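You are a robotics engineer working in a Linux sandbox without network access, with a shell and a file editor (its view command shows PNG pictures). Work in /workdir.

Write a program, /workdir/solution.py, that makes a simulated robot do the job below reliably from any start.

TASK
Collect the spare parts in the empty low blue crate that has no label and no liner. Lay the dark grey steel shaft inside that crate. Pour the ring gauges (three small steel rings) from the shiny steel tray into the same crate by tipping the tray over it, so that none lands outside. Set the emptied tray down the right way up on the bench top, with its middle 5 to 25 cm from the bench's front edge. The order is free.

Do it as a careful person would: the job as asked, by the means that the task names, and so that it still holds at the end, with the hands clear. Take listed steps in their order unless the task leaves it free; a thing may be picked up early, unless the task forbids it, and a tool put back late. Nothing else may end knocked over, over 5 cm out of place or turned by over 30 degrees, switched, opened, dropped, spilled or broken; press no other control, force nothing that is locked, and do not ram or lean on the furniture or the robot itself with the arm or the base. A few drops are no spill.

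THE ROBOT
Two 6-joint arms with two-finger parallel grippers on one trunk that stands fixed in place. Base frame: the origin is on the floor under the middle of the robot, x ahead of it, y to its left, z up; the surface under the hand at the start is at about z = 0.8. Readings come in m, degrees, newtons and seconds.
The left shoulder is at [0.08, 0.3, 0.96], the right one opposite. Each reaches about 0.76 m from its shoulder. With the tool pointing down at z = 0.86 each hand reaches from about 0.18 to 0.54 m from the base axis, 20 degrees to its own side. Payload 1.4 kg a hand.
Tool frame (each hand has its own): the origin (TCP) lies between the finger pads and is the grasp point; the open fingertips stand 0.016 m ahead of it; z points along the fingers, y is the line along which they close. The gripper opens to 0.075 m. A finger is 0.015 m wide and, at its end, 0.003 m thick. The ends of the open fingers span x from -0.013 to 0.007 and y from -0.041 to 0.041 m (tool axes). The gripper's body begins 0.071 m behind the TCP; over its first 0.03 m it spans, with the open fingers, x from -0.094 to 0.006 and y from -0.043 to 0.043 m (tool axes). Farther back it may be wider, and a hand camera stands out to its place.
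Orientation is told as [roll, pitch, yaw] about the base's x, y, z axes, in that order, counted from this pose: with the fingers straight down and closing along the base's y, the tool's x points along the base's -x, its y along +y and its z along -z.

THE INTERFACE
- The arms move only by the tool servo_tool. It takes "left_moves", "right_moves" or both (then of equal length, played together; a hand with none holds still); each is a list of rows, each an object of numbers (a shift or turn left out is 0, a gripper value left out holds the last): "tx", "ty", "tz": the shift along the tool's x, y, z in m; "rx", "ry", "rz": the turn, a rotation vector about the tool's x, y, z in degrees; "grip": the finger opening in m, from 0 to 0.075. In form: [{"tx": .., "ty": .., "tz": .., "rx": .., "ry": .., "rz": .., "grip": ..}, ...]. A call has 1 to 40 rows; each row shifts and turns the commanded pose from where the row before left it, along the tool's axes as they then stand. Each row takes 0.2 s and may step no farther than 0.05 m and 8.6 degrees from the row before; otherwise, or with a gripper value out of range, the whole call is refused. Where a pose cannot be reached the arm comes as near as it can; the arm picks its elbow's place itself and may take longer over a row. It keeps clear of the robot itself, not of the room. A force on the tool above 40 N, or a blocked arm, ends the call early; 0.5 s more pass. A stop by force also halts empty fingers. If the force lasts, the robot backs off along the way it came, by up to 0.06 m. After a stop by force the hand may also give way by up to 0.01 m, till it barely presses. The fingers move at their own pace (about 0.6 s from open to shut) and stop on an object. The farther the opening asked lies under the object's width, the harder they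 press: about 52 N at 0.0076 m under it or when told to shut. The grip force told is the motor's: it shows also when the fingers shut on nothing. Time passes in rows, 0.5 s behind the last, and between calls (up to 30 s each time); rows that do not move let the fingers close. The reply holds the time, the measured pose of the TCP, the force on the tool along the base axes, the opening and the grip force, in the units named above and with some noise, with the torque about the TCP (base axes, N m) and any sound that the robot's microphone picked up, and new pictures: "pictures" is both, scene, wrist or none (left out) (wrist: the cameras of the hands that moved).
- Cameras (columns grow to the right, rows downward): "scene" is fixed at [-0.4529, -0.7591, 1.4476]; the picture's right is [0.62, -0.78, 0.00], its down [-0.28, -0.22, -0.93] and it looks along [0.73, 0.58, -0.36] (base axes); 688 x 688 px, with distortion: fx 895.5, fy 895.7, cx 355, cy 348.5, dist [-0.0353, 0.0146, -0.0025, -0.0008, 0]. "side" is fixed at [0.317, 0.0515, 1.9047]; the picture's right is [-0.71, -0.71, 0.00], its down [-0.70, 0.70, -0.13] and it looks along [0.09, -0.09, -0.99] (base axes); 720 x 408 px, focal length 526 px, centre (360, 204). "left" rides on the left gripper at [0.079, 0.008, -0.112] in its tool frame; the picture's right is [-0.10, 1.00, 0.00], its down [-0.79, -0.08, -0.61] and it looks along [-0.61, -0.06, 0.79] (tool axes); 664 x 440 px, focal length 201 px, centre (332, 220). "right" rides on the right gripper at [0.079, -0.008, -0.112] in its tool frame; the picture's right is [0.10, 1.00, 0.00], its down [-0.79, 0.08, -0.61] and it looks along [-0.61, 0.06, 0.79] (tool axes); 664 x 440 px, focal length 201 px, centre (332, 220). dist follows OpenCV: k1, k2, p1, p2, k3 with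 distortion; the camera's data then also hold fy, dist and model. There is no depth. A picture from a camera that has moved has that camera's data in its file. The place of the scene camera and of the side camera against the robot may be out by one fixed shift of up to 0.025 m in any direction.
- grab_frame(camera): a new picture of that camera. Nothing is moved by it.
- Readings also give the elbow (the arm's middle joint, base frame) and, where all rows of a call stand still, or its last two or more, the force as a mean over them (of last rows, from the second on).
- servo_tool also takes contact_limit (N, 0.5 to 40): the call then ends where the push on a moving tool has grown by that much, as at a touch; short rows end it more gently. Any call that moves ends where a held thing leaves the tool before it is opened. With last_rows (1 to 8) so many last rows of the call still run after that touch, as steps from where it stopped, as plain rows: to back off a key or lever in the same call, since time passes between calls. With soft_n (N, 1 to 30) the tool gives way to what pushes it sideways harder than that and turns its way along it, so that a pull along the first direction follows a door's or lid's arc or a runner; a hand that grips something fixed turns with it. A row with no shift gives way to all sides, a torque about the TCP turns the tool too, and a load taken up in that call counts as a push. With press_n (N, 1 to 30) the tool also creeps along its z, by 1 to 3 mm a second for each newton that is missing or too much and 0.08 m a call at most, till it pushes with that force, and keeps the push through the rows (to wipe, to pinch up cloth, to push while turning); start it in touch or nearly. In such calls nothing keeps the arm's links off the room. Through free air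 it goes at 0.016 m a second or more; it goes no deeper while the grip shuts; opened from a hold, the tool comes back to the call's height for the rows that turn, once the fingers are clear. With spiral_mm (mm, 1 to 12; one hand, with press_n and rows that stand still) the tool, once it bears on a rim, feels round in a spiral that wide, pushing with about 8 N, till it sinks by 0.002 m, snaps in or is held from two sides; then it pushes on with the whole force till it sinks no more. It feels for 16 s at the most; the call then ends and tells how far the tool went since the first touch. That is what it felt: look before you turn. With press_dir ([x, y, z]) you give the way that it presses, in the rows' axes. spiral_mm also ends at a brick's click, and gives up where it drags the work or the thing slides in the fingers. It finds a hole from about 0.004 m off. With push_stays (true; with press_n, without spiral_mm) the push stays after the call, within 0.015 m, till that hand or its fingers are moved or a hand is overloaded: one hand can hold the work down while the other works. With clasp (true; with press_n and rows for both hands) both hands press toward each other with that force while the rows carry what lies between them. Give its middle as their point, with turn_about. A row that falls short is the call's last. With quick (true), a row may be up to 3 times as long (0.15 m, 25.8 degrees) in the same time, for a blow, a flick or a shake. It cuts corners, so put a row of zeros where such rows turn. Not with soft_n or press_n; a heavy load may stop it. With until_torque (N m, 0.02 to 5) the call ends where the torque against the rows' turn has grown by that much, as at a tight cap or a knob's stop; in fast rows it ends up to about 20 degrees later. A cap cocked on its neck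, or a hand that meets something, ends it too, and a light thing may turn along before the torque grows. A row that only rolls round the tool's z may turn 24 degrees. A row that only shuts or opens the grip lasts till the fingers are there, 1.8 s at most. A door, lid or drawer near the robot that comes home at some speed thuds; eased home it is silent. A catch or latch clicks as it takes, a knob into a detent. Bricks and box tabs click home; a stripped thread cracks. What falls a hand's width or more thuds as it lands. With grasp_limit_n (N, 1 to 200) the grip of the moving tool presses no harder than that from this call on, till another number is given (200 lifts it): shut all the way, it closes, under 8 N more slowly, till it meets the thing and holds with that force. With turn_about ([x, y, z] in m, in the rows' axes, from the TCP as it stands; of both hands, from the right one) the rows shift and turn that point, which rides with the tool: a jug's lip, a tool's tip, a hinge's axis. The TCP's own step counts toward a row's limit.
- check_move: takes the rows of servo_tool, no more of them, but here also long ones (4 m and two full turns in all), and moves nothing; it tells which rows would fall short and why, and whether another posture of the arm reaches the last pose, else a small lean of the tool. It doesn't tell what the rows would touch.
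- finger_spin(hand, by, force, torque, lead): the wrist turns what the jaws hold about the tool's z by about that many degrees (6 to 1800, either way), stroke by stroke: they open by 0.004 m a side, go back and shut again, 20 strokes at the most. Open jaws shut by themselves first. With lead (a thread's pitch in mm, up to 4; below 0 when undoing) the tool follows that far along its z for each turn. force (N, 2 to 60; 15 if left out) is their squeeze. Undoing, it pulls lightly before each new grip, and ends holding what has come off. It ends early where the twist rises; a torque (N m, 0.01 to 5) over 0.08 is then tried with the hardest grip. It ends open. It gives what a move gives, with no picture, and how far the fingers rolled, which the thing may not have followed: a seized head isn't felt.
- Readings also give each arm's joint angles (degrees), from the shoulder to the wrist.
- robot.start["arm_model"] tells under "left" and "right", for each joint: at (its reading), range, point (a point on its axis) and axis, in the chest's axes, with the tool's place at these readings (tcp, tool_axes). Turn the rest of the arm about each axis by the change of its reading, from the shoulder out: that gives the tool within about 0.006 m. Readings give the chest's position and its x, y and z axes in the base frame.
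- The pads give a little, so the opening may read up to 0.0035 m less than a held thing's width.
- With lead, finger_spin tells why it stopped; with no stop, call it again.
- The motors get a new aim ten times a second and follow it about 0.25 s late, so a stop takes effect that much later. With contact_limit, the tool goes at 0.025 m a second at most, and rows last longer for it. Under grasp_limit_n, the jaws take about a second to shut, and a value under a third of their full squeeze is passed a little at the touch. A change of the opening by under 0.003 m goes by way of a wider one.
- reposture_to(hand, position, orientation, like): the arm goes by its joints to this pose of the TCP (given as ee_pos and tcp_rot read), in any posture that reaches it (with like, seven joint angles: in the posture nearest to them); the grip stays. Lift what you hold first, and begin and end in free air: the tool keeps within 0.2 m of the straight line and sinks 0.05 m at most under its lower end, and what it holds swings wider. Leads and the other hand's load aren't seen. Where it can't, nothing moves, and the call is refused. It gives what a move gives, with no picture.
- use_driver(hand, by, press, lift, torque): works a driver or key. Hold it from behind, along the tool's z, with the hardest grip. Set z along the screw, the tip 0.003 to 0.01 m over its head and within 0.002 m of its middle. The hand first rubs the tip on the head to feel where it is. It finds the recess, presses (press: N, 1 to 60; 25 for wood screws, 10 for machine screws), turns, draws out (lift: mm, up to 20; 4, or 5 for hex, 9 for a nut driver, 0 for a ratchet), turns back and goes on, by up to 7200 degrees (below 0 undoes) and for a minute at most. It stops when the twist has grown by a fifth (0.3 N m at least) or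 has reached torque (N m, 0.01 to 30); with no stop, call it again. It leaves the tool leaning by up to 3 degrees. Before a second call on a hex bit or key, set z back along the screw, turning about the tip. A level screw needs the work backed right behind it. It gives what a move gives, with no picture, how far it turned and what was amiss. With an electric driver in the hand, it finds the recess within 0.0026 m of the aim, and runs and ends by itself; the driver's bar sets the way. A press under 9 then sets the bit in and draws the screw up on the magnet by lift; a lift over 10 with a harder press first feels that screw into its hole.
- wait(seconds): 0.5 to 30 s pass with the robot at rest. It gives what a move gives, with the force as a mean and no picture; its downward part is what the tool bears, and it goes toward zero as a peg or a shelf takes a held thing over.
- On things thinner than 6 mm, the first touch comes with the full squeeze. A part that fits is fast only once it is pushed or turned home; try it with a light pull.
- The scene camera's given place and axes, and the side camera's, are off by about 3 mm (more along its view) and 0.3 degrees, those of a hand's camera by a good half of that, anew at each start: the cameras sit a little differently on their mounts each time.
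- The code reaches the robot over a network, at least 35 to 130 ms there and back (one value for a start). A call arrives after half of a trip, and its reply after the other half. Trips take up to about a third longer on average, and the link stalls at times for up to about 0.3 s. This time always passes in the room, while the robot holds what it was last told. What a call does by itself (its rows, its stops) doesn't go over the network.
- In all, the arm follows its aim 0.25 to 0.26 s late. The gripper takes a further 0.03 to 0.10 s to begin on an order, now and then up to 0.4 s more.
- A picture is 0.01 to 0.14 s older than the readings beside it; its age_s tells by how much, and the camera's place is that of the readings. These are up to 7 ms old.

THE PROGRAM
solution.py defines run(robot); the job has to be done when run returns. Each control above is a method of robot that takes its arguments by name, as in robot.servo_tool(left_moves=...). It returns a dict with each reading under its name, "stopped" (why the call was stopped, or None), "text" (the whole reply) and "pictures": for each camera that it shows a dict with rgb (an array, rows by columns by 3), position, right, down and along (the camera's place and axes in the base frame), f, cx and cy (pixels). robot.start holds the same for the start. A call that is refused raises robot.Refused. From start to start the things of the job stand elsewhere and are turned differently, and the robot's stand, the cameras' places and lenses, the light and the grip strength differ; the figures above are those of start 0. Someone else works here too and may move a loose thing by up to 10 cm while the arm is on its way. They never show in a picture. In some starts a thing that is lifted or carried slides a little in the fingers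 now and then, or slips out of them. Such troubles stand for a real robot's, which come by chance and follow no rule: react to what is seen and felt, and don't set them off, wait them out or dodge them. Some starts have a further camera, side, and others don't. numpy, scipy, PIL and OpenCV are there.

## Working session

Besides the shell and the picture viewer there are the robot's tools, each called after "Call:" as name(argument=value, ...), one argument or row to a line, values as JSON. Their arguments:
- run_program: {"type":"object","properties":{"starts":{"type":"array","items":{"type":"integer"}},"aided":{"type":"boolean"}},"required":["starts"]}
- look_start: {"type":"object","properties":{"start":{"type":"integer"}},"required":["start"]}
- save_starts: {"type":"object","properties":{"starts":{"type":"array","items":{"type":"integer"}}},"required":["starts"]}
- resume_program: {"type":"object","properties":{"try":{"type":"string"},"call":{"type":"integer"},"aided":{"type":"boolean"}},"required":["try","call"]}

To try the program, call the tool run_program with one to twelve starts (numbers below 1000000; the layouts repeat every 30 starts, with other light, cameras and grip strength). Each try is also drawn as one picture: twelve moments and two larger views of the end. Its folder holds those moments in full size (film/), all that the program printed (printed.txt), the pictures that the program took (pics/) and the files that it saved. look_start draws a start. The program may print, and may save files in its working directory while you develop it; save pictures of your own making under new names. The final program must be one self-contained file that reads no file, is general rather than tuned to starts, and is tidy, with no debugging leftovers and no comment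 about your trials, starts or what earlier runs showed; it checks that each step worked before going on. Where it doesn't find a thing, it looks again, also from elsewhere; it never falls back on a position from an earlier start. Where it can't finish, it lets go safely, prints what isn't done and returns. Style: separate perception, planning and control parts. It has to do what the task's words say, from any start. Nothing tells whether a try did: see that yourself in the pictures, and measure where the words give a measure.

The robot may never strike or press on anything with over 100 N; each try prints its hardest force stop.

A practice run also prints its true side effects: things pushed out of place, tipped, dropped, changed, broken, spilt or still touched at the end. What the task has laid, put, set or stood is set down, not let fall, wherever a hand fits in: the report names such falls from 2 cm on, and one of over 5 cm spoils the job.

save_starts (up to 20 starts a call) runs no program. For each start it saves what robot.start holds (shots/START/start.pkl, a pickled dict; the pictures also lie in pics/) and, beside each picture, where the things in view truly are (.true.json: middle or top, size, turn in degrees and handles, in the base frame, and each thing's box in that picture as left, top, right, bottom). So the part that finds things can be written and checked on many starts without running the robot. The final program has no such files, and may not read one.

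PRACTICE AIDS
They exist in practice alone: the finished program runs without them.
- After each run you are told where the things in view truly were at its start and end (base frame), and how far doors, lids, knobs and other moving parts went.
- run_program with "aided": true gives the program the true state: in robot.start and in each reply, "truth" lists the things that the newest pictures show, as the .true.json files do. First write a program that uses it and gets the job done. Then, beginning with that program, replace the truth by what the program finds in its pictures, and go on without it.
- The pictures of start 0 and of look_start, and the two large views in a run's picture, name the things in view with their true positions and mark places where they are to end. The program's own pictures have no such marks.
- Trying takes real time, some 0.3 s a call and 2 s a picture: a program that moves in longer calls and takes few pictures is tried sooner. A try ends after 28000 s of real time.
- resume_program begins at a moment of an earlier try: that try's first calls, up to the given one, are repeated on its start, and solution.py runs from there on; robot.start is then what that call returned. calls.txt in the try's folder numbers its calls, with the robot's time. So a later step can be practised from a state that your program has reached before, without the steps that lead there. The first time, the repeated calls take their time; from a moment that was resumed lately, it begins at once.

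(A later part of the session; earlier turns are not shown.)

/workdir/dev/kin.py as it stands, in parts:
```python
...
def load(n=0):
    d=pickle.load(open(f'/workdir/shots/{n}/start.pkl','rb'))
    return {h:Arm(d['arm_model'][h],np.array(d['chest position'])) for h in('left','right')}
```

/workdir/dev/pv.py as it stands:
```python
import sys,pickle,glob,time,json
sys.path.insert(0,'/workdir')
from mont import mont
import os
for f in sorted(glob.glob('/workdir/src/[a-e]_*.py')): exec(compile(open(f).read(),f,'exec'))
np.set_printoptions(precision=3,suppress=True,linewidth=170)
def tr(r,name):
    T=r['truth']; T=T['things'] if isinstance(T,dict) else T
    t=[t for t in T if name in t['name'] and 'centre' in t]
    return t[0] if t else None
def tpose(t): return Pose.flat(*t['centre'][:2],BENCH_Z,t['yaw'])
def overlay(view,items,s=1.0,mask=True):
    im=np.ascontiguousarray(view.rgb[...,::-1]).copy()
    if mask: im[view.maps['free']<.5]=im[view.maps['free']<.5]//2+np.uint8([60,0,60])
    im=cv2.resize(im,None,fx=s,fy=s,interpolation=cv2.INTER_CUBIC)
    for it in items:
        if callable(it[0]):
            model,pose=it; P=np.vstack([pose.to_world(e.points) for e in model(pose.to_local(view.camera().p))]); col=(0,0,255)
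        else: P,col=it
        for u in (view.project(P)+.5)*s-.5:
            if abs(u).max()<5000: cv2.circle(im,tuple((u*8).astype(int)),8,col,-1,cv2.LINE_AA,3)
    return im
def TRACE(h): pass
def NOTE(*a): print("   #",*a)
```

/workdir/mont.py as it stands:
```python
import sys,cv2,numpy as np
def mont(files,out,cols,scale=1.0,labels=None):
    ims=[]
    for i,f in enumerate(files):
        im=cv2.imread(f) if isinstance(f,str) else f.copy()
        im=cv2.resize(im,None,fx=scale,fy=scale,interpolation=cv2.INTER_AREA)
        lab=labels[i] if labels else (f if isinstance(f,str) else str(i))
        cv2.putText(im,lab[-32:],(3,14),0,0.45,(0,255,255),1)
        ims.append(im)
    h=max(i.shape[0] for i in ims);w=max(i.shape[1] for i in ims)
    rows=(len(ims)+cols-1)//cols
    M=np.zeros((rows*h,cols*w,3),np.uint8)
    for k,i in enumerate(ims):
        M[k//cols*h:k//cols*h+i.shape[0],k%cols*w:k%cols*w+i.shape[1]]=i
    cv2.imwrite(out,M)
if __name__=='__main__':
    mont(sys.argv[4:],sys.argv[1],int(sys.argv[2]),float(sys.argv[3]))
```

Call:
run_program(
  starts=[121,122,126,131,134,138],
)

```text
start 121: the program ran to its end; ended at 196 s after 111 calls; force stops 0; side effects: wash tray was dropped, not set down; picture: runs/013_start121/film.png
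truly, at the start (base frame, m): dark steel shaft middle [0.488, 0.395, 0.805], turned -168.0 degrees; empty low crate top [0.475, 0.0, 0.814], turned 0.0 degrees; steel wash tray middle [0.47, -0.32, 0.822], turned 0.0 degrees; empty low crate middle [0.475, 0.0, 0.837], turned 0.0 degrees; 12 mm GO ring gauge middle [0.378, -0.32, 0.809], turned -90.0 degrees; 6 mm GO ring gauge middle [0.47, -0.32, 0.809], turned -90.0 degrees; 5 mm GO ring gauge middle [0.424, -0.32, 0.809], turned -90.0 degrees; front of the inspection bench top [0.465, -0.55, 0.8], turned -90.0 degrees; 8 mm GO ring gauge middle [0.635, -0.285, 0.805], turned -103.0 degrees; 10 mm GO ring gauge middle [0.635, -0.205, 0.805], turned -78.0 degrees; dial needle middle [0.664, -0.48, 0.931], turned to -0.1 degrees (shut 0.0, open 576.0); dial plunger middle [0.675, -0.48, 0.874], slid to -0.0 (shut 0.0, open 0.008); dial arm middle [0.688, -0.484, 0.925], turned to -0.0 degrees (shut 0.0, open 100.0); lid of the gauge case middle [0.779, -0.25, 0.824], turned to -0.0 degrees (shut 0.0, open 105.0); wooden gauge case middle [0.78, -0.25, 0.81], turned -90.0 degrees; steel shaft middle [0.751, -0.056, 0.805], turned -180.0 degrees
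truly, at the end (base frame, m): dark steel shaft middle [0.387, 0.022, 0.819], turned 90.0 degrees; empty low crate top [0.475, 0.0, 0.814], turned 0.0 degrees; steel wash tray middle [0.449, -0.427, 0.822], turned -74.0 degrees; empty low crate middle [0.475, 0.0, 0.837], turned 0.0 degrees; 12 mm GO ring gauge middle [0.464, 0.02, 0.819], turned -77.0 degrees; 6 mm GO ring gauge middle [0.463, -0.041, 0.819], turned -134.0 degrees; 5 mm GO ring gauge middle [0.557, 0.037, 0.819], turned -100.0 degrees; front of the inspection bench top [0.465, -0.55, 0.8], turned -90.0 degrees; 10 mm GO ring gauge middle [0.635, -0.205, 0.805], turned -78.0 degrees; 8 mm GO ring gauge middle [0.638, -0.285, 0.805], turned -104.0 degrees; left bench drawer middle [0.493, 0.18, 0.652], slid to 0.0 (shut 0.0, open 0.34)
truly, parts that move: dial needle turns from 0 (shut) to 576 (open) degrees: -0.1 at the start, -0.1 to -0.1 on the way, -0.1 at the end; dial plunger slides from 0 (shut) to 8 (open) mm: -0 at the start, -0 to -0 on the way, -0 at the end; dial arm turns from 0 (shut) to 100 (open) degrees: -0 at the start, -0 to -0 on the way, -0 at the end; lid of the gauge case turns from 0 (shut) to 105 (open) degrees: -0 at the start, -0 to -0 on the way, -0 at the end; left bench drawer slides from 0 (shut) to 340 (open) mm: 0 at the start, 0 to 0 on the way, 0 at the end; sliding jaw of the caliper slides from 0 (shut) to 130 (open) mm: 20 at the start, 20 to 20 on the way, 20 at the end
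Setback: the right hand has lost what it held.
Setback: the right hand has lost what it held.
The job is done.

start 122: the program ran to its end; ended at 144 s after 79 calls; force stops 0; side effects: none; picture: runs/013_start122/film.png
truly, at the start (base frame, m): dark steel shaft middle [0.469, 0.395, 0.805], turned -76.0 degrees; empty low crate top [0.525, 0.0, 0.814], turned 0.0 degrees; steel wash tray middle [0.52, -0.32, 0.822], turned 0.0 degrees; empty low crate middle [0.525, 0.0, 0.837], turned 0.0 degrees; 12 mm GO ring gauge middle [0.428, -0.32, 0.809], turned -90.0 degrees; 6 mm GO ring gauge middle [0.52, -0.32, 0.809], turned -90.0 degrees; 5 mm GO ring gauge middle [0.474, -0.32, 0.809], turned -90.0 degrees; front of the inspection bench top [0.515, -0.55, 0.8], turned -90.0 degrees; 8 mm GO ring gauge middle [0.685, -0.285, 0.805], turned -103.0 degrees; left bench drawer middle [0.543, 0.18, 0.652], slid to 0.0 (shut 0.0, open 0.34); 10 mm GO ring gauge middle [0.685, -0.205, 0.805], turned -78.0 degrees; steel shaft middle [0.705, 0.302, 0.819], turned -90.0 degrees; steel shaft middle [0.715, 0.3, 0.819], turned -90.0 degrees; steel shaft middle [0.725, 0.302, 0.819], turned -90.0 degrees; steel shaft middle [0.736, 0.3, 0.819], turned -90.0 degrees; steel shaft middle [0.746, 0.298, 0.819], turned -90.0 degrees
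truly, at the end (base frame, m): dark steel shaft middle [0.458, 0.004, 0.819], turned 81.0 degrees; empty low crate top [0.525, 0.0, 0.814], turned 0.0 degrees; steel wash tray middle [0.503, -0.42, 0.822], turned -76.0 degrees; empty low crate middle [0.525, 0.0, 0.837], turned 0.0 degrees; 12 mm GO ring gauge middle [0.511, 0.069, 0.819], turned -74.0 degrees; 6 mm GO ring gauge middle [0.496, 0.096, 0.819], turned 11.0 degrees; 5 mm GO ring gauge middle [0.55, 0.038, 0.819], turned 38.0 degrees; front of the inspection bench top [0.515, -0.55, 0.8], turned -90.0 degrees; 10 mm GO ring gauge middle [0.685, -0.205, 0.805], turned -78.0 degrees; 8 mm GO ring gauge middle [0.686, -0.285, 0.805], turned -103.0 degrees
truly, parts that move: left bench drawer slides from 0 (shut) to 340 (open) mm: 0 at the start, 0 to 0 on the way, 0 at the end; dial plunger slides from 0 (shut) to 8 (open) mm: -0 at the start, -0 to -0 on the way, -0 at the end; dial arm turns from 0 (shut) to 100 (open) degrees: -0 at the start, -0 to -0 on the way, -0 at the end; lid of the gauge case turns from 0 (shut) to 105 (open) degrees: -0 at the start, -0 to -0 on the way, -0 at the end; dial needle turns from 0 (shut) to 576 (open) degrees: -0.1 at the start, -0.1 to -0.1 on the way, -0.1 at the end; sliding jaw of the caliper slides from 0 (shut) to 130 (open) mm: 20 at the start, 20 to 20 on the way, 20 at the end
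The job is done.

start 126: the program ran to its end; ended at 221 s after 107 calls; force stops 0; side effects: none; picture: runs/013_start126/film.png
truly, at the start (base frame, m): dark steel shaft middle [0.536, 0.425, 0.805], turned 82.0 degrees; empty low crate top [0.475, 0.05, 0.814], turned 0.0 degrees; steel wash tray middle [0.47, -0.27, 0.822], turned 0.0 degrees; empty low crate middle [0.475, 0.05, 0.837], turned 0.0 degrees; 12 mm GO ring gauge middle [0.378, -0.27, 0.809], turned -90.0 degrees; 6 mm GO ring gauge middle [0.47, -0.27, 0.809], turned -90.0 degrees; 5 mm GO ring gauge middle [0.424, -0.27, 0.809], turned -90.0 degrees; front of the inspection bench top [0.465, -0.5, 0.8], turned -90.0 degrees; 8 mm GO ring gauge middle [0.635, -0.235, 0.805], turned -103.0 degrees; dial needle middle [0.664, -0.43, 0.931], turned to -0.1 degrees (shut 0.0, open 576.0); dial plunger middle [0.675, -0.43, 0.874], slid to -0.0 (shut 0.0, open 0.008); dial arm middle [0.688, -0.434, 0.925], turned to -0.0 degrees (shut 0.0, open 100.0); lid of the gauge case middle [0.779, -0.2, 0.824], turned to -0.0 degrees (shut 0.0, open 105.0); wooden gauge case middle [0.78, -0.2, 0.81], turned -90.0 degrees
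truly, at the end (base frame, m): dark steel shaft middle [0.537, 0.425, 0.805], turned 83.0 degrees; empty low crate top [0.475, 0.05, 0.814], turned 0.0 degrees; steel wash tray middle [0.464, -0.389, 0.822], turned -76.0 degrees; empty low crate middle [0.475, 0.05, 0.837], turned 0.0 degrees; 12 mm GO ring gauge middle [0.462, 0.029, 0.819], turned -48.0 degrees; 6 mm GO ring gauge middle [0.438, 0.014, 0.83], turned 150.0 degrees; 5 mm GO ring gauge middle [0.489, -0.005, 0.819], turned -129.0 degrees; front of the inspection bench top [0.465, -0.5, 0.8], turned -90.0 degrees; 8 mm GO ring gauge middle [0.636, -0.235, 0.805], turned -103.0 degrees; 10 mm GO ring gauge middle [0.635, -0.155, 0.805], turned -78.0 degrees; left bench drawer middle [0.493, 0.23, 0.652], slid to 0.0 (shut 0.0, open 0.34)
truly, parts that move: dial needle turns from 0 (shut) to 576 (open) degrees: -0.1 at the start, -0.1 to -0.1 on the way, -0.1 at the end; dial plunger slides from 0 (shut) to 8 (open) mm: -0 at the start, -0 to -0 on the way, -0 at the end; dial arm turns from 0 (shut) to 100 (open) degrees: -0 at the start, -0 to -0 on the way, -0 at the end; lid of the gauge case turns from 0 (shut) to 105 (open) degrees: -0 at the start, -0 to -0 on the way, -0 at the end; left bench drawer slides from 0 (shut) to 340 (open) mm: 0 at the start, 0 to 0 on the way, 0 at the end; sliding jaw of the caliper slides from 0 (shut) to 130 (open) mm: 20 at the start, 20 to 20 on the way, 20 at the end
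Setback: the fingers missed the shaft.
Setback: the fingers missed the shaft.
Setback: the fingers missed the shaft.
Setback: the fingers missed the shaft.
Not done: the shaft is not laid in the crate.

start 131: the program ran to its end; ended at 161 s after 92 calls; force stops 0; side effects: none; picture: runs/013_start131/film.png
truly, at the start (base frame, m): dark steel shaft middle [0.509, 0.344, 0.805], turned 133.0 degrees; empty low crate top [0.525, 0.0, 0.814], turned 0.0 degrees; steel wash tray middle [0.52, -0.32, 0.822], turned 0.0 degrees; empty low crate middle [0.525, 0.0, 0.837], turned 0.0 degrees; 12 mm GO ring gauge middle [0.428, -0.32, 0.809], turned -90.0 degrees; 6 mm GO ring gauge middle [0.52, -0.32, 0.809], turned -90.0 degrees; 5 mm GO ring gauge middle [0.474, -0.32, 0.809], turned -90.0 degrees; front of the inspection bench top [0.515, -0.55, 0.8], turned -90.0 degrees; 8 mm GO ring gauge middle [0.685, -0.285, 0.805], turned -103.0 degrees; 10 mm GO ring gauge middle [0.685, -0.205, 0.805], turned -78.0 degrees; dial plunger middle [0.725, -0.48, 0.874], slid to -0.0 (shut 0.0, open 0.008); dial arm middle [0.738, -0.484, 0.925], turned to -0.0 degrees (shut 0.0, open 100.0); lid of the gauge case middle [0.829, -0.25, 0.824], turned to -0.0 degrees (shut 0.0, open 105.0); wooden gauge case middle [0.83, -0.25, 0.81], turned -90.0 degrees
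truly, at the end (base frame, m): dark steel shaft middle [0.477, 0.013, 0.819], turned 90.0 degrees; empty low crate top [0.525, 0.0, 0.814], turned 0.0 degrees; steel wash tray middle [0.499, -0.428, 0.822], turned -75.0 degrees; empty low crate middle [0.525, 0.0, 0.837], turned 0.0 degrees; 12 mm GO ring gauge middle [0.493, 0.037, 0.824], turned -19.0 degrees; 6 mm GO ring gauge middle [0.584, -0.009, 0.819], turned 103.0 degrees; 5 mm GO ring gauge middle [0.51, 0.074, 0.819], turned -105.0 degrees; front of the inspection bench top [0.515, -0.55, 0.8], turned -90.0 degrees; 10 mm GO ring gauge middle [0.685, -0.205, 0.805], turned -78.0 degrees; 8 mm GO ring gauge middle [0.686, -0.285, 0.805], turned -102.0 degrees
truly, parts that move: dial plunger slides from 0 (shut) to 8 (open) mm: -0 at the start, -0 to -0 on the way, -0 at the end; dial arm turns from 0 (shut) to 100 (open) degrees: -0 at the start, -0 to -0 on the way, -0 at the end; lid of the gauge case turns from 0 (shut) to 105 (open) degrees: -0 at the start, -0 to -0 on the way, -0 at the end; left bench drawer slides from 0 (shut) to 340 (open) mm: 0 at the start, 0 to 0 on the way, 0 at the end; dial needle turns from 0 (shut) to 576 (open) degrees: -0.1 at the start, -0.1 to -0.1 on the way, -0.1 at the end; sliding jaw of the caliper slides from 0 (shut) to 130 (open) mm: 20 at the start, 20 to 20 on the way, 20 at the end
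Setback: the right hand has lost what it held.
The job is done.

start 134: the program ran to its end; ended at 171 s after 90 calls; force stops 0; side effects: none; picture: runs/013_start134/film.png
truly, at the start (base frame, m): dark steel shaft middle [0.418, 0.187, 0.805], turned -4.0 degrees; empty low crate top [0.475, -0.05, 0.814], turned 0.0 degrees; steel wash tray middle [0.47, -0.37, 0.822], turned 0.0 degrees; empty low crate middle [0.475, -0.05, 0.837], turned 0.0 degrees; 12 mm GO ring gauge middle [0.378, -0.37, 0.809], turned -90.0 degrees; 6 mm GO ring gauge middle [0.47, -0.37, 0.809], turned -90.0 degrees; 5 mm GO ring gauge middle [0.424, -0.37, 0.809], turned -90.0 degrees; front of the inspection bench top [0.465, -0.6, 0.8], turned -90.0 degrees; 8 mm GO ring gauge middle [0.635, -0.335, 0.805], turned -103.0 degrees; 10 mm GO ring gauge middle [0.635, -0.255, 0.805], turned -78.0 degrees; left bench drawer middle [0.493, 0.13, 0.652], slid to 0.0 (shut 0.0, open 0.34); steel shaft middle [0.696, 0.248, 0.819], turned -90.0 degrees; steel shaft middle [0.706, 0.251, 0.819], turned -90.0 degrees; steel shaft middle [0.716, 0.251, 0.819], turned -90.0 degrees; steel shaft middle [0.726, 0.251, 0.819], turned -90.0 degrees; steel shaft middle [0.737, 0.249, 0.819], turned -90.0 degrees
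truly, at the end (base frame, m): dark steel shaft middle [0.457, -0.024, 0.819], turned -90.0 degrees; empty low crate top [0.475, -0.05, 0.814], turned 0.0 degrees; steel wash tray middle [0.446, -0.49, 0.822], turned -75.0 degrees; empty low crate middle [0.475, -0.05, 0.837], turned 0.0 degrees; 12 mm GO ring gauge middle [0.474, 0.015, 0.83], turned -61.0 degrees; 6 mm GO ring gauge middle [0.36, 0.034, 0.819], turned 162.0 degrees; 5 mm GO ring gauge middle [0.488, -0.012, 0.819], turned -67.0 degrees; 10 mm GO ring gauge middle [0.635, -0.255, 0.805], turned -78.0 degrees; steel shaft middle [0.696, 0.248, 0.819], turned -90.0 degrees; 8 mm GO ring gauge middle [0.637, -0.335, 0.805], turned -105.0 degrees; steel shaft middle [0.706, 0.251, 0.819], turned -90.0 degrees; steel shaft middle [0.716, 0.251, 0.819], turned -90.0 degrees; steel shaft middle [0.726, 0.251, 0.819], turned -90.0 degrees; steel shaft middle [0.737, 0.249, 0.819], turned -90.0 degrees; left bench drawer middle [0.493, 0.13, 0.652], slid to 0.0 (shut 0.0, open 0.34); steel shaft middle [0.751, -0.106, 0.805], turned -180.0 degrees
truly, parts that move: left bench drawer slides from 0 (shut) to 340 (open) mm: 0 at the start, 0 to 0 on the way, 0 at the end; dial needle turns from 0 (shut) to 576 (open) degrees: -0.1 at the start, -0.1 to -0.1 on the way, -0.1 at the end; dial plunger slides from 0 (shut) to 8 (open) mm: -0 at the start, -0 to -0 on the way, -0 at the end; dial arm turns from 0 (shut) to 100 (open) degrees: -0 at the start, -0 to -0 on the way, -0 at the end; lid of the gauge case turns from 0 (shut) to 105 (open) degrees: -0 at the start, -0 to -0 on the way, -0 at the end; sliding jaw of the caliper slides from 0 (shut) to 130 (open) mm: 20 at the start, 20 to 20 on the way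, 20 at the end
Setback: something holds up the right hand.
The job is done.

start 138: the program ran to its end; ended at 267 s after 128 calls; force stops 0; side effects: none; picture: runs/013_start138/film.png
truly, at the start (base frame, m): dark steel shaft middle [0.425, 0.393, 0.805], turned -24.0 degrees; empty low crate top [0.425, 0.05, 0.814], turned 0.0 degrees; steel wash tray middle [0.42, -0.27, 0.822], turned 0.0 degrees; empty low crate middle [0.425, 0.05, 0.837], turned 0.0 degrees; 12 mm GO ring gauge middle [0.328, -0.27, 0.809], turned -90.0 degrees; 6 mm GO ring gauge middle [0.42, -0.27, 0.809], turned -90.0 degrees; 5 mm GO ring gauge middle [0.374, -0.27, 0.809], turned -90.0 degrees; front of the inspection bench top [0.415, -0.5, 0.8], turned -90.0 degrees; 8 mm GO ring gauge middle [0.585, -0.235, 0.805], turned -103.0 degrees; 10 mm GO ring gauge middle [0.585, -0.155, 0.805], turned -78.0 degrees; left bench drawer middle [0.443, 0.23, 0.652], slid to 0.0 (shut 0.0, open 0.34); dial needle middle [0.614, -0.43, 0.931], turned to -0.1 degrees (shut 0.0, open 576.0); steel shaft middle [0.656, 0.351, 0.819], turned -90.0 degrees; dial arm middle [0.638, -0.434, 0.925], turned to -0.0 degrees (shut 0.0, open 100.0); steel shaft middle [0.666, 0.351, 0.819], turned -90.0 degrees; steel shaft middle [0.676, 0.351, 0.819], turned -90.0 degrees
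truly, at the end (base frame, m): dark steel shaft middle [0.369, 0.064, 0.819], turned -90.0 degrees; empty low crate top [0.425, 0.05, 0.814], turned 0.0 degrees; steel wash tray middle [0.42, -0.27, 0.822], turned 0.0 degrees; empty low crate middle [0.425, 0.05, 0.837], turned 0.0 degrees; 12 mm GO ring gauge middle [0.328, -0.27, 0.809], turned -90.0 degrees; 6 mm GO ring gauge middle [0.42, -0.27, 0.809], turned -90.0 degrees; 5 mm GO ring gauge middle [0.374, -0.27, 0.809], turned -90.0 degrees; front of the inspection bench top [0.415, -0.5, 0.8], turned -90.0 degrees; 8 mm GO ring gauge middle [0.585, -0.235, 0.805], turned -103.0 degrees; 10 mm GO ring gauge middle [0.585, -0.155, 0.805], turned -78.0 degrees; dial arm middle [0.638, -0.434, 0.925], turned to -0.0 degrees (shut 0.0, open 100.0); left bench drawer middle [0.443, 0.23, 0.652], slid to 0.0 (shut 0.0, open 0.34); steel shaft middle [0.656, 0.351, 0.819], turned -90.0 degrees; steel shaft middle [0.666, 0.351, 0.819], turned -90.0 degrees; steel shaft middle [0.676, 0.351, 0.819], turned -90.0 degrees
truly, parts that move: left bench drawer slides from 0 (shut) to 340 (open) mm: 0 at the start, 0 to 0 on the way, 0 at the end; dial needle turns from 0 (shut) to 576 (open) degrees: -0.1 at the start, -0.1 to -0.1 on the way, -0.1 at the end; dial arm turns from 0 (shut) to 100 (open) degrees: -0 at the start, -0 to -0 on the way, -0 at the end; lid of the gauge case turns from 0 (shut) to 105 (open) degrees: -0 at the start, -0 to -0 on the way, -0 at the end; dial plunger slides from 0 (shut) to 8 (open) mm: -0 at the start, -0 to -0 on the way, -0 at the end; sliding jaw of the caliper slides from 0 (shut) to 130 (open) mm: 20 at the start, 20 to 20 on the way, 20 at the end
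Setback: the tray has gone.
Setback: the tray has gone.
Setback: the tray has gone.
Setback: the tray has gone.
Setback: the tray has gone.
Setback: the tray has gone.
Setback: the tray has gone.
Setback: the tray has gone.
Not done: only 0 of the 3 rings show in the crate; the tray is not set down by the bench's front edge.
```

```bash
cd /workdir/runs && cut -c1-230 013_start126/trace.txt | sed -n 1,30p; echo; grep -n -A12 -m1 'take_tray' 013_start138/trace.txt | cut -c1-230
```

```text
# >> survey
t=1.4 l p=[0.294 0.563 0.935] z=[-0.01  0.01 -1.  ] lag=[-1 -2 -5] F=[2.3, 0.1, -1.2] op=0.0749 q=[-43, 25, 84, 71, 91, -43]  
t=4.8 l p=[0.319 0.211 1.057] z=[ 0.29 -0.02 -0.96] lag=[-1  1  2] F=[-4.3, 2.8, -4.5] op=0.0002 q=[19, -3, 89, 77, 95, 18]  
t=6.0 r p=[ 0.395 -0.303  0.936] z=[-0.02 -0.01 -1.  ] lag=[-2  0 -5] F=[-0.1, -0.7, -2.7] op=0.075 q=[0, 25, 84, 72, 90, 0]  
t=7.7 r p=[ 0.321 -0.208  1.05 ] z=[ 0.28  0.   -0.96] lag=[ 0  2 -4] F=[-0.1, -1.1, -2.6] op=0.0 q=[20, -2, 90, 77, 95, 19]  
t=8.5 l p=[0.319 0.211 1.057] z=[ 0.29 -0.02 -0.96] lag=[-1  1  2] F=[-2.3, 1.4, -2.9] op=0.0002 q=[19, -3, 89, 77, 94, 18]  
t=10.2 r p=[ 0.321 -0.208  1.051] z=[ 0.28  0.01 -0.96] lag=[ 0  2 -4] F=[0.1, -0.8, -2.0] op=0.0 q=[20, -2, 90, 77, 95, 19]  
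# scene crate [0.471 0.051 0.8  ]/1.2 tray [ 0.475 -0.268  0.8  ]/1.8 shaft [0.521 0.417 0.805]/82.8 rings 0 bias [array([ 0.9, -4.5,  0.6]), array([-2.5,  0.5, -0.9])]
# >> lay_shaft
# >> take_shaft
# shaft_grasp [0.519 0.42  0.817]/82.8
t=24.6 l p=[0.485 0.414 0.884] z=[ 0.16 -0.01 -0.99] lag=[-3 -2  1] F=[-8.2, -0.8, -0.1] op=0.036 q=[-9, 27, 94, 47, 92, -105]  
t=25.4 l p=[0.486 0.414 0.885] z=[ 0.16 -0.01 -0.99] lag=[-2 -1  2] F=[-3.1, -0.8, -0.1] op=0.036 q=[-9, 27, 94, 47, 92, -104]  
# crate not confirmed
# shaft [0.522 0.417 0.805]/84.5
t=29.9 l p=[0.516 0.42  0.841] z=[ 0.17 -0.02 -0.99] lag=[-3 -2  0] F=[-6.2, -1.4, 0.5] op=0.036 q=[-9, 37, 90, 41, 92, -104]  
t=31.4 l p=[0.525 0.422 0.819] z=[ 0.19 -0.02 -0.98] lag=[1 1 6] F=[-1.0, -0.5, 1.9] op=0.036 q=[-9, 40, 90, 37, 92, -104]  
t=32.8 l p=[0.524 0.422 0.819] z=[ 0.19 -0.02 -0.98] lag=[1 1 6] F=[-0.9, -0.8, 3.0] op=0.0002 q=[-9, 40, 90, 37, 92, -104]  
# SETBACK in take_shaft the fingers missed the shaft
# SETBACK in lay_shaft the fingers missed the shaft
# >> recover
t=33.9 l p=[0.524 0.422 0.819] z=[ 0.19 -0.02 -0.98] lag=[1 1 6] F=[-0.8, 0.0, 1.5] op=0.0002 q=[-9, 40, 90, 37, 92, -104]  
# reposture
t=34.6 l p=[0.525 0.422 0.819] z=[ 0.19 -0.02 -0.98] lag=[0 0 0] F=[-1.3, -0.1, 0.0] op=0.0002 q=[-9, 40, 90, 37, 92, -104]  
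# >> recover
t=35.7 r p=[ 0.321 -0.207  1.052] z=[ 0.28  0.05 -0.96] lag=[ 1  2 -2] F=[0.3, -1.3, -1.1] op=0.0 q=[20, -2, 90, 77, 95, 19]  
# reposture
t=36.4 r p=[ 0.321 -0.207  1.052] z=[ 0.27  0.05 -0.96] lag=[0 0 0] F=[0.4, 0.3, -0.1] op=0.0 q=[20, -2, 90, 77, 95, 19]  
# >> survey
t=38.7 l p=[0.525 0.421 0.952] z=[ 0.17 -0.02 -0.99] lag=[ 1 -1 -8] F=[0.4, -0.8, -2.9] op=0.0002 q=[-9, 35, 68, 66, 92, -104]  

45:# >> take_tray
46-# tray_grasp ([ 0.42  -0.268  0.8  ]/-0.4,[ 0.389 -0.331  0.824]/179.6)
47-t=69.4 r p=[ 0.391 -0.334  0.888] z=[-0.15 -0.01 -0.99] lag=[ 1 -2  4] F=[-7.2, 1.8, -1.3] op=0.0401 q=[-5, 30, 88, 66, 90, -4]  
48-t=70.2 r p=[ 0.391 -0.334  0.889] z=[-0.15 -0.01 -0.99] lag=[ 1 -2  4] F=[-5.0, 0.5, -0.7] op=0.0401 q=[-5, 30, 88, 66, 90, -4]  
49-# crate not confirmed
50-# tray [ 0.364 -0.277  0.8  ]/0.2
51-# tray_grasp ([ 0.364 -0.277  0.8  ]/0.2,[ 0.334 -0.34   0.825]/-179.8)
52-t=74.7 r p=[ 0.336 -0.34   0.881] z=[-0.29  0.01 -0.96] lag=[ 3 -2 -1] F=[4.3, -0.3, 0.0] op=0.0401 q=[-7, 27, 98, 68, 90, -6]  
53-t=75.5 r p=[ 0.336 -0.34   0.881] z=[-0.29  0.01 -0.96] lag=[ 3 -2 -2] F=[4.6, -0.5, -0.9] op=0.0401 q=[-7, 27, 98, 68, 90, -6]  
54-# crate not confirmed
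55-# tray None
56-# SETBACK in take_tray the tray has gone
57-# >> recover
```

```bash
cd /workdir/runs && sed -n '/>> take_tray/,$p' 013_start121/trace.txt | cut -c1-250 | head -75
```

```text
# >> take_tray
# tray_grasp ([ 0.466 -0.316  0.8  ]/-0.1,[ 0.436 -0.379  0.824]/179.9)
t=71.4 r p=[ 0.435 -0.382  0.888] z=[-0.19  0.   -0.98] lag=[-1 -1  3] F=[-8.3, 1.4, 0.0] op=0.0397 q=[-11, 50, 58, 84, 91, -12]  
t=72.2 r p=[ 0.435 -0.382  0.888] z=[-0.19  0.   -0.98] lag=[-1 -1  3] F=[-7.4, 1.8, -0.4] op=0.0397 q=[-11, 50, 58, 84, 91, -12]  
# tray [ 0.464 -0.319  0.8  ]/0.0
t=73.7 r p=[ 0.436 -0.381  0.847] z=[-0.2   0.01 -0.98] lag=[1 0 6] F=[2.2, 0.2, 1.9] op=0.0397 q=[-11, 52, 63, 76, 91, -12]  
t=75.0 r p=[ 0.435 -0.382  0.825] z=[-0.21  0.01 -0.98] lag=[2 1 7] F=[0.3, 0.5, 1.3] op=0.0397 q=[-11, 54, 65, 73, 91, -12]  
t=76.3 r p=[ 0.434 -0.383  0.823] z=[-0.21  0.   -0.98] lag=[0 0 4] F=[0.8, 1.1, 1.1] op=0.0026 q=[-11, 54, 66, 72, 91, -12]  
t=78.2 r p=[ 0.435 -0.386  0.835] z=[-0.22 -0.02 -0.98] lag=[  2  -3 -14] F=[-3.6, 1.0, -6.6] op=0.0026 q=[-11, 54, 63, 75, 92, -12]  
# miss loaded 21
t=79.6 r p=[ 0.434 -0.383  0.888] z=[-0.13  0.   -0.99] lag=[ 4 -4 -3] F=[6.1, -1.6, -0.4] op=0.0 q=[-11, 45, 65, 77, 90, -13]  
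# SETBACK in take_tray the right hand has lost what it held
# >> recover
t=80.6 l p=[0.323 0.209 1.052] z=[ 0.3   0.03 -0.95] lag=[ 3 -1 -1] F=[2.3, -1.5, 2.1] op=0.0 q=[21, -3, 89, 76, 98, 17]  
# reposture
t=81.4 l p=[0.323 0.208 1.051] z=[ 0.3   0.03 -0.95] lag=[0 0 0] F=[-0.4, -0.2, 0.0] op=0.0 q=[21, -3, 89, 76, 98, 17] stopped (right hand): the held thing left the tool; the commanded pose is now the measured one stopped (right hand): the held thing
# reposture
t=82.1 l p=[0.323 0.208 1.051] z=[ 0.3   0.03 -0.95] lag=[0 0 0] F=[0.8, -0.1, -0.6] op=0.0 q=[21, -3, 89, 76, 98, 17]  
# >> recover
t=83.2 r p=[ 0.432 -0.383  0.888] z=[-0.14  0.   -0.99] lag=[ 2 -4 -3] F=[1.0, 0.3, -0.4] op=0.0 q=[-11, 45, 65, 78, 90, -13]  
# reposture
t=83.9 r p=[ 0.432 -0.383  0.888] z=[-0.14  0.   -0.99] lag=[0 0 0] F=[-0.5, -0.2, -1.0] op=0.0 q=[-11, 45, 65, 78, 90, -13]  
# >> survey
t=84.7 l p=[0.323 0.209 1.051] z=[ 0.29 -0.   -0.96] lag=[ 3 -1  1] F=[0.0, -0.2, -1.1] op=0.0 q=[20, -3, 89, 76, 96, 17]  
t=85.9 r p=[ 0.411 -0.379  0.933] z=[-0.15  0.01 -0.99] lag=[-1  0 -7] F=[0.0, -0.4, -2.5] op=0.0 q=[-11, 40, 64, 85, 90, -13]  
t=88.2 r p=[ 0.321 -0.21   1.056] z=[ 0.29  0.01 -0.96] lag=[2 0 0] F=[3.1, 0.1, 2.5] op=0.0 q=[18, -3, 90, 77, 94, 16]  
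t=89.0 l p=[0.322 0.209 1.051] z=[ 0.28 -0.   -0.96] lag=[ 2 -1  1] F=[-0.1, -0.6, 0.4] op=0.0 q=[20, -3, 90, 77, 96, 17]  
t=89.8 r p=[ 0.321 -0.21   1.056] z=[ 0.29  0.01 -0.96] lag=[2 0 0] F=[3.6, 1.0, 1.6] op=0.0 q=[18, -3, 90, 77, 94, 16]  
# scene crate [0.473 0.001 0.8  ]/-0.3 tray [ 0.464 -0.33   0.8  ]/0.5 shaft [0.415 0.024 0.819]/-90.5 rings 0 bias [array([-0.6,  0.9, -1.8]), array([1.7, 0.1, 2.2])]
# >> take_tray
# tray_grasp ([ 0.464 -0.33   0.8  ]/0.5,[ 0.434 -0.394  0.824]/-179.5)
t=99.4 r p=[ 0.434 -0.392  0.891] z=[-0.2  -0.02 -0.98] lag=[0 1 5] F=[-11.9, 2.9, -1.5] op=0.0403 q=[-12, 50, 57, 85, 92, -14]  
t=100.2 r p=[ 0.434 -0.392  0.891] z=[-0.2  -0.02 -0.98] lag=[1 1 5] F=[-6.9, 1.8, -1.9] op=0.0403 q=[-12, 50, 56, 85, 92, -14]  
# tray [ 0.464 -0.333  0.8  ]/0.4
t=101.7 r p=[ 0.436 -0.397  0.846] z=[-0.21 -0.01 -0.98] lag=[3 1 6] F=[1.7, -0.7, 2.4] op=0.0403 q=[-12, 53, 62, 77, 92, -15]  
t=102.9 r p=[ 0.434 -0.397  0.824] z=[-0.21  0.   -0.98] lag=[2 0 6] F=[-3.3, 1.2, 1.0] op=0.0403 q=[-13, 54, 65, 73, 91, -15]  
t=104.5 r p=[ 0.433 -0.398  0.823] z=[-0.21  0.   -0.98] lag=[1 0 5] F=[-0.8, 0.3, 0.7] op=0.0024 q=[-13, 55, 64, 73, 91, -15]  
t=106.5 r p=[ 0.434 -0.399  0.84 ] z=[-0.22 -0.01 -0.97] lag=[  1  -2 -11] F=[-0.2, 0.3, -0.1] op=0.0025 q=[-13, 54, 61, 77, 92, -15]  
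# miss loaded 17
t=107.8 r p=[ 0.435 -0.399  0.871] z=[-0.15 -0.02 -0.99] lag=[  4  -5 -17] F=[8.3, -1.8, -5.2] op=0.003 q=[-13, 48, 65, 76, 92, -15]  
t=109.4 r p=[ 0.424 -0.398  0.92 ] z=[-0.05 -0.   -1.  ] lag=[  1  -6 -15] F=[7.1, -0.9, -5.0] op=0.003 q=[-14, 37, 70, 76, 89, -16]  
t=110.8 r p=[ 0.422 -0.392  0.97 ] z=[ 0.11  0.03 -0.99] lag=[ 2 -1 -3] F=[4.9, -0.9, 1.8] op=0.0 q=[-14, 27, 73, 74, 86, -17]  
# SETBACK in take_tray the right hand has lost what it held
# >> recover
t=111.8 l p=[0.322 0.209 1.051] z=[ 0.29  0.   -0.96] lag=[ 2 -1  1] F=[-0.1, -0.2, 0.3] op=0.0 q=[20, -3, 90, 77, 96, 17]  
# reposture
t=112.6 l p=[0.322 0.209 1.051] z=[ 0.29  0.   -0.96] lag=[0 0 0] F=[-0.6, -1.4, -0.1] op=0.0 q=[20, -3, 90, 77, 96, 17] stopped (right hand): the held thing left the tool; the commanded pose is now the measured one stopped (right hand): the held thi
# reposture
t=113.3 l p=[0.322 0.209 1.051] z=[ 0.29  0.   -0.96] lag=[0 0 0] F=[0.0, 0.5, 0.1] op=0.0 q=[20, -3, 90, 77, 96, 17]  
# >> recover
t=114.4 r p=[ 0.422 -0.391  0.969] z=[ 0.11  0.02 -0.99] lag=[ 2 -1 -4] F=[-0.3, -0.2, 0.0] op=0.0 q=[-14, 27, 73, 74, 86, -17]  
# reposture
t=115.1 r p=[ 0.422 -0.391  0.969] z=[ 0.11  0.02 -0.99] lag=[0 0 0] F=[0.4, -0.8, -1.0] op=0.0 q=[-14, 27, 73, 74, 86, -17]  
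# >> survey
t=115.9 l p=[0.319 0.209 1.05 ] z=[ 0.28 -0.   -0.96] lag=[-1 -1  0] F=[-2.7, 0.4, -1.8] op=0.0 q=[19, -3, 90, 77, 95, 17]  
t=118.2 r p=[ 0.323 -0.209  1.049] z=[ 0.27  0.   -0.96] lag=[ 3  1 -1] F=[3.0, 0.2, 0.0] op=0.0 q=[18, -2, 90, 76, 94, 15]  
t=118.9 l p=[0.319 0.209 1.05 ] z=[ 0.28 -0.   -0.96] lag=[-1 -1  0] F=[-2.2, 1.0, -2.2] op=0.0 q=[19, -3, 90, 77, 95, 17]  
t=119.7 r p=[ 0.323 -0.209  1.049] z=[ 0.27  0.   -0.96] lag=[ 3  1 -1] F=[1.5, 0.0, 1.0] op=0.0 q=[18, -2, 90, 76, 94, 16]  
# scene crate [0.473 0.001 0.8  ]/-0.4 tray [ 0.469 -0.39   0.8  ]/-2.8 shaft [0.415 0.024 0.819]/-90.4 rings 0 bias [array([-0.4,  1. , -1.8]), array([1.8, 0.2, 2.4])]
# >> take_tray
# tray_grasp ([ 0.469 -0.39   0.8  ]/-2.8,[ 0.436 -0.452  0.824]/177.2)
t=128.3 r p=[ 0.414 -0.45   0.891] z=[-0.2  -0.   -0.98] lag=[0 0 3] F=[-9.0, 3.5, -1.7] op=0.04 q=[-20, 50, 58, 84, 92, -19]  
t=129.1 r p=[ 0.414 -0.45   0.891] z=[-0.2  -0.   -0.98] lag=[0 0 3] F=[-5.6, 3.7, -1.5] op=0.04 q=[-20, 50, 58, 84, 92, -19]  
# tray [ 0.471 -0.392  0.8  ]/-2.8
t=130.6 r p=[ 0.436 -0.456  0.846] z=[-0.21  0.01 -0.98] lag=[-1 -2  5] F=[-2.1, 1.3, 0.1] op=0.04 q=[-20, 59, 50, 82, 92, -19]  
t=131.7 r p=[ 0.44  -0.455  0.826] z=[-0.2   0.01 -0.98] lag=[ 2 -3  7] F=[-0.3, -0.6, 0.7] op=0.04 q=[-20, 61, 52, 78, 92, -19]  
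t=132.5 r p=[ 0.44  -0.455  0.824] z=[-0.2   0.01 -0.98] lag=[ 4 -4  6] F=[7.9, -5.2, 3.0] op=0.0397 q=[-20, 60, 54, 77, 92, -19]  
t=133.8 r p=[ 0.439 -0.453  0.824] z=[-0.2   0.01 -0.98] lag=[ 3 -2  6] F=[4.7, -1.9, 2.8] op=0.0025 q=[-20, 60, 54, 78, 92, -18]  
t=135.9 r p=[ 0.44  -0.454  0.835] z=[-0.21  0.   -0.98] lag=[  5  -4 -15] F=[-7.0, 2.4, -5.7] op=0.0025 q=[-19, 60, 51, 80, 93, -18]  
# miss loaded 21
t=137.3 r p=[ 0.435 -0.455  0.874] z=[-0.16 -0.   -0.99] lag=[  6  -5 -18] F=[3.5, -2.0, -4.9] op=0.0026 q=[-20, 53, 54, 81, 92, -19]  
t=138.6 r p=[ 0.428 -0.453  0.921] z=[-0.05  0.01 -1.  ] lag=[  3  -6 -16] F=[7.6, -2.7, -4.0] op=0.0029 q=[-21, 43, 60, 80, 89, -21]  
t=140.0 r p=[ 0.422 -0.454  0.957] z=[ 0.07 -0.01 -1.  ] lag=[  2  -6 -16] F=[7.7, -2.0, -2.8] op=0.0024 q=[-22, 34, 65, 77, 88, -21]  
# >> tip_tray
t=140.8 r p=[ 0.422 -0.454  0.957] z=[ 0.07 -0.01 -1.  ] lag=[  2  -6 -16] F=[6.2, -1.3, -3.3] op=0.0024 q=[-22, 34, 65, 77, 88, -21]  
```

```bash
cd /workdir/runs && for r in 013_*; do echo $r $(grep -h 'turn_in_hand\|SETBACK in t\|SETBACK in s' $r/trace.txt | cut -c3-60 | tr '\n' ';' | cut -c1-300); done; cd ../dev; python3 - <<'E'
from pv import *
for f in sorted(glob.glob('/workdir/runs/0[01][39]*/log.pkl')):
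    log=pickle.load(open(f,'rb'))
    print(f.split('/')[-2],[(e[2]['right_gripper_force'],e[2]['right_opening']) for e in log if .001<e[2]['right_opening']<.008 and e[0]=='right'][:4], log[1][2]['right_gripper_force'])
E
sed -n '/>> take_tray/,$p' ../runs/013_start131/trace.txt | cut -c1-200 | head -12;  grep -B12 -A8 -m1 SETBACK ../runs/013_start134/trace.txt | cut -c1-200
```

```text
013_start121 SETBACK in take_tray the right hand has lost what it held;SETBACK in take_tray the right hand has lost what it held;turn_in_hand 1.0;turn_in_hand 0.0;turn_in_hand 0.0;turn_in_hand 3.0;
013_start122 turn_in_hand 1.0;turn_in_hand 1.0;turn_in_hand 1.0;turn_in_hand 1.0;
013_start126 SETBACK in take_shaft the fingers missed the shaft;SETBACK in take_shaft the fingers missed the shaft;SETBACK in take_shaft the fingers missed the shaft;SETBACK in take_shaft the fingers missed the shaft;turn_in_hand 0.0;turn_in_hand 0.0;turn_in_hand 0.0;turn_in_hand 1.0;
013_start131 SETBACK in take_tray the right hand has lost what it held;turn_in_hand 0.0;turn_in_hand 0.0;turn_in_hand 0.0;turn_in_hand 3.0;
013_start134 turn_in_hand 0.0;turn_in_hand 0.0;turn_in_hand 0.0;turn_in_hand 0.0;SETBACK in survey something holds up the right hand;
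013_start138 SETBACK in take_tray the tray has gone;SETBACK in take_tray the tray has gone;SETBACK in take_tray the tray has gone;SETBACK in take_tray the tray has gone;SETBACK in take_tray the tray has gone;SETBACK in take_tray the tray has gone;SETBACK in take_tray the tray has gone;SETBACK in take_tray the tr
# >> take_tray
# tray_grasp ([ 0.517 -0.314  0.8  ]/-0.0,[ 0.487 -0.378  0.824]/180.0)
t=67.4 r p=[ 0.465 -0.377  0.89 ] z=[-0.13 -0.01 -0.99] lag=[-1  0  4] F=[-11.9, 2.9, -1.6] op=0.0401 q=[-10, 51, 52, 82, 90, -9]  
t=68.2 r p=[ 0.465 -0.377  0.89 ] z=[-0.13 -0.01 -0.99] lag=[-1  0  4] F=[-8.1, 2.3, -1.6] op=0.0401 q=[-10, 51, 52, 82, 90, -9]  
# tray [ 0.518 -0.317  0.8  ]/0.3
t=69.7 r p=[ 0.487 -0.379  0.843] z=[-0.14  0.01 -0.99] lag=[-1  1  4] F=[-10.7, 2.3, -0.7] op=0.0401 q=[-10, 62, 44, 80, 90, -9]  
t=70.8 r p=[ 0.491 -0.381  0.827] z=[-0.13  0.   -0.99] lag=[2 1 7] F=[-2.2, 0.8, 1.4] op=0.0401 q=[-10, 63, 46, 77, 90, -9]  
t=71.6 r p=[ 0.49  -0.381  0.823] z=[-0.13 -0.   -0.99] lag=[4 1 7] F=[12.5, -2.7, 2.9] op=0.0401 q=[-10, 62, 48, 75, 90, -9]  
t=72.9 r p=[ 0.49  -0.382  0.823] z=[-0.13 -0.01 -0.99] lag=[4 0 6] F=[5.7, -0.8, 3.7] op=0.0029 q=[-10, 62, 48, 75, 90, -9]  
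t=75.3 r p=[ 0.488 -0.385  0.837] z=[-0.15 -0.02 -0.99] lag=[  3  -3 -12] F=[-5.3, 1.7, -3.9] op=0.0028 q=[-10, 63, 44, 80, 91, -9]  
# miss loaded 20
t=76.7 r p=[ 0.483 -0.381  0.866] z=[-0.11 -0.01 -0.99] lag=[  1  -3 -22] F=[15.4, -2.8, -4.4] op=0.0028 q=[-10, 56, 49, 79, 91, -9]  
t=126.4 r p=[ 0.373 -0.478  0.824] z=[-0.06  0.2  -0.98] lag=[-4 -2 10] F=[-0.2, -0.9, 5.2] op=0.0396 q=[-38, 41, 88, 59, 82, 40]  
t=128.2 r p=[ 0.372 -0.477  0.878] z=[-0.07  0.2  -0.98] lag=[-4 -2 -7] F=[-3.6, 4.5, -3.7] op=0.0397 q=[-38, 37, 82, 69, 82, 40]  
# >> survey
t=129.0 l p=[0.32  0.211 1.049] z=[ 0.27 -0.   -0.96] lag=[ 2 -1  0] F=[1.5, -1.9, -0.3] op=0.0002 q=[16, -5, 92, 75, 92, 22]  
t=130.5 r p=[ 0.371 -0.475  0.938] z=[-0.07  0.2  -0.98] lag=[-4 -1 -8] F=[-0.8, -0.5, -2.0] op=0.0397 q=[-38, 34, 72, 82, 82, 40]  
t=133.9 r p=[ 0.32  -0.208  1.053] z=[ 0.27  0.01 -0.96] lag=[ 0 -1 -6] F=[-2.7, -2.3, -3.4] op=0.0003 q=[18, -3, 91, 76, 92, 19]  
t=134.8 l p=[0.319 0.211 1.049] z=[ 0.27 -0.   -0.96] lag=[2 0 0] F=[2.2, -0.4, 0.0] op=0.0002 q=[16, -5, 92, 75, 92, 22]  
t=135.7 r p=[ 0.32  -0.208  1.053] z=[ 0.27  0.01 -0.96] lag=[ 0 -1 -6] F=[0.0, -1.1, -2.7] op=0.0003 q=[18, -3, 91, 76, 92, 19]  
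# scene crate [ 0.469 -0.053  0.8  ]/-0.5 tray [ 0.437 -0.492  0.8  ]/-76.0 shaft [ 0.454 -0.03   0.819]/-90.4 rings 2 bias [array([-2.7,  1.3,  6. ]), array([ 2.4,  0.4, -1.7])]
t=145.9 l p=[0.46  0.147 1.003] z=[ 0.13 -0.03 -0.99] lag=[2 3 3] F=[7.4, -1.7, 4.1] op=0.0002 q=[18, 40, 44, 86, 89, 24]  
# miss empty 20
t=148.1 r p=[ 0.471 -0.143  1.006] z=[ 0.17  0.04 -0.98] lag=[ 4 -4  1] F=[6.6, 2.7, 3.9] op=0.0003 q=[19, 43, 38, 88, 89, 21]  
# SETBACK in survey something holds up the right hand
# >> recover
t=149.2 l p=[0.459 0.147 1.002] z=[ 0.12 -0.03 -0.99] lag=[2 3 2] F=[1.0, 0.8, 1.3] op=0.0002 q=[18, 40, 44, 86, 89, 24]  
# reposture
t=150.1 l p=[0.46  0.148 1.002] z=[ 0.13 -0.02 -0.99] lag=[1 0 0] F=[1.1, 0.1, -0.1] op=0.0002 q=[18, 40, 44, 86, 89, 24]  
# >> recover
t=151.2 r p=[ 0.471 -0.143  1.006] z=[ 0.17  0.03 -0.98] lag=[ 4 -4  1] F=[4.5, 0.8, 1.8] op=0.0003 q=[19, 43, 38, 88, 89, 21]  
# reposture
t=152.0 r p=[ 0.473 -0.143  1.006] z=[ 0.18  0.04 -0.98] lag=[0 0 0] F=[4.4, 1.7, 2.0] op=0.0003 q=[19, 43, 38, 87, 89, 21]  Traceback (most recent call last):
  File "<stdin>", line 4, in <module>
KeyError: 2
```

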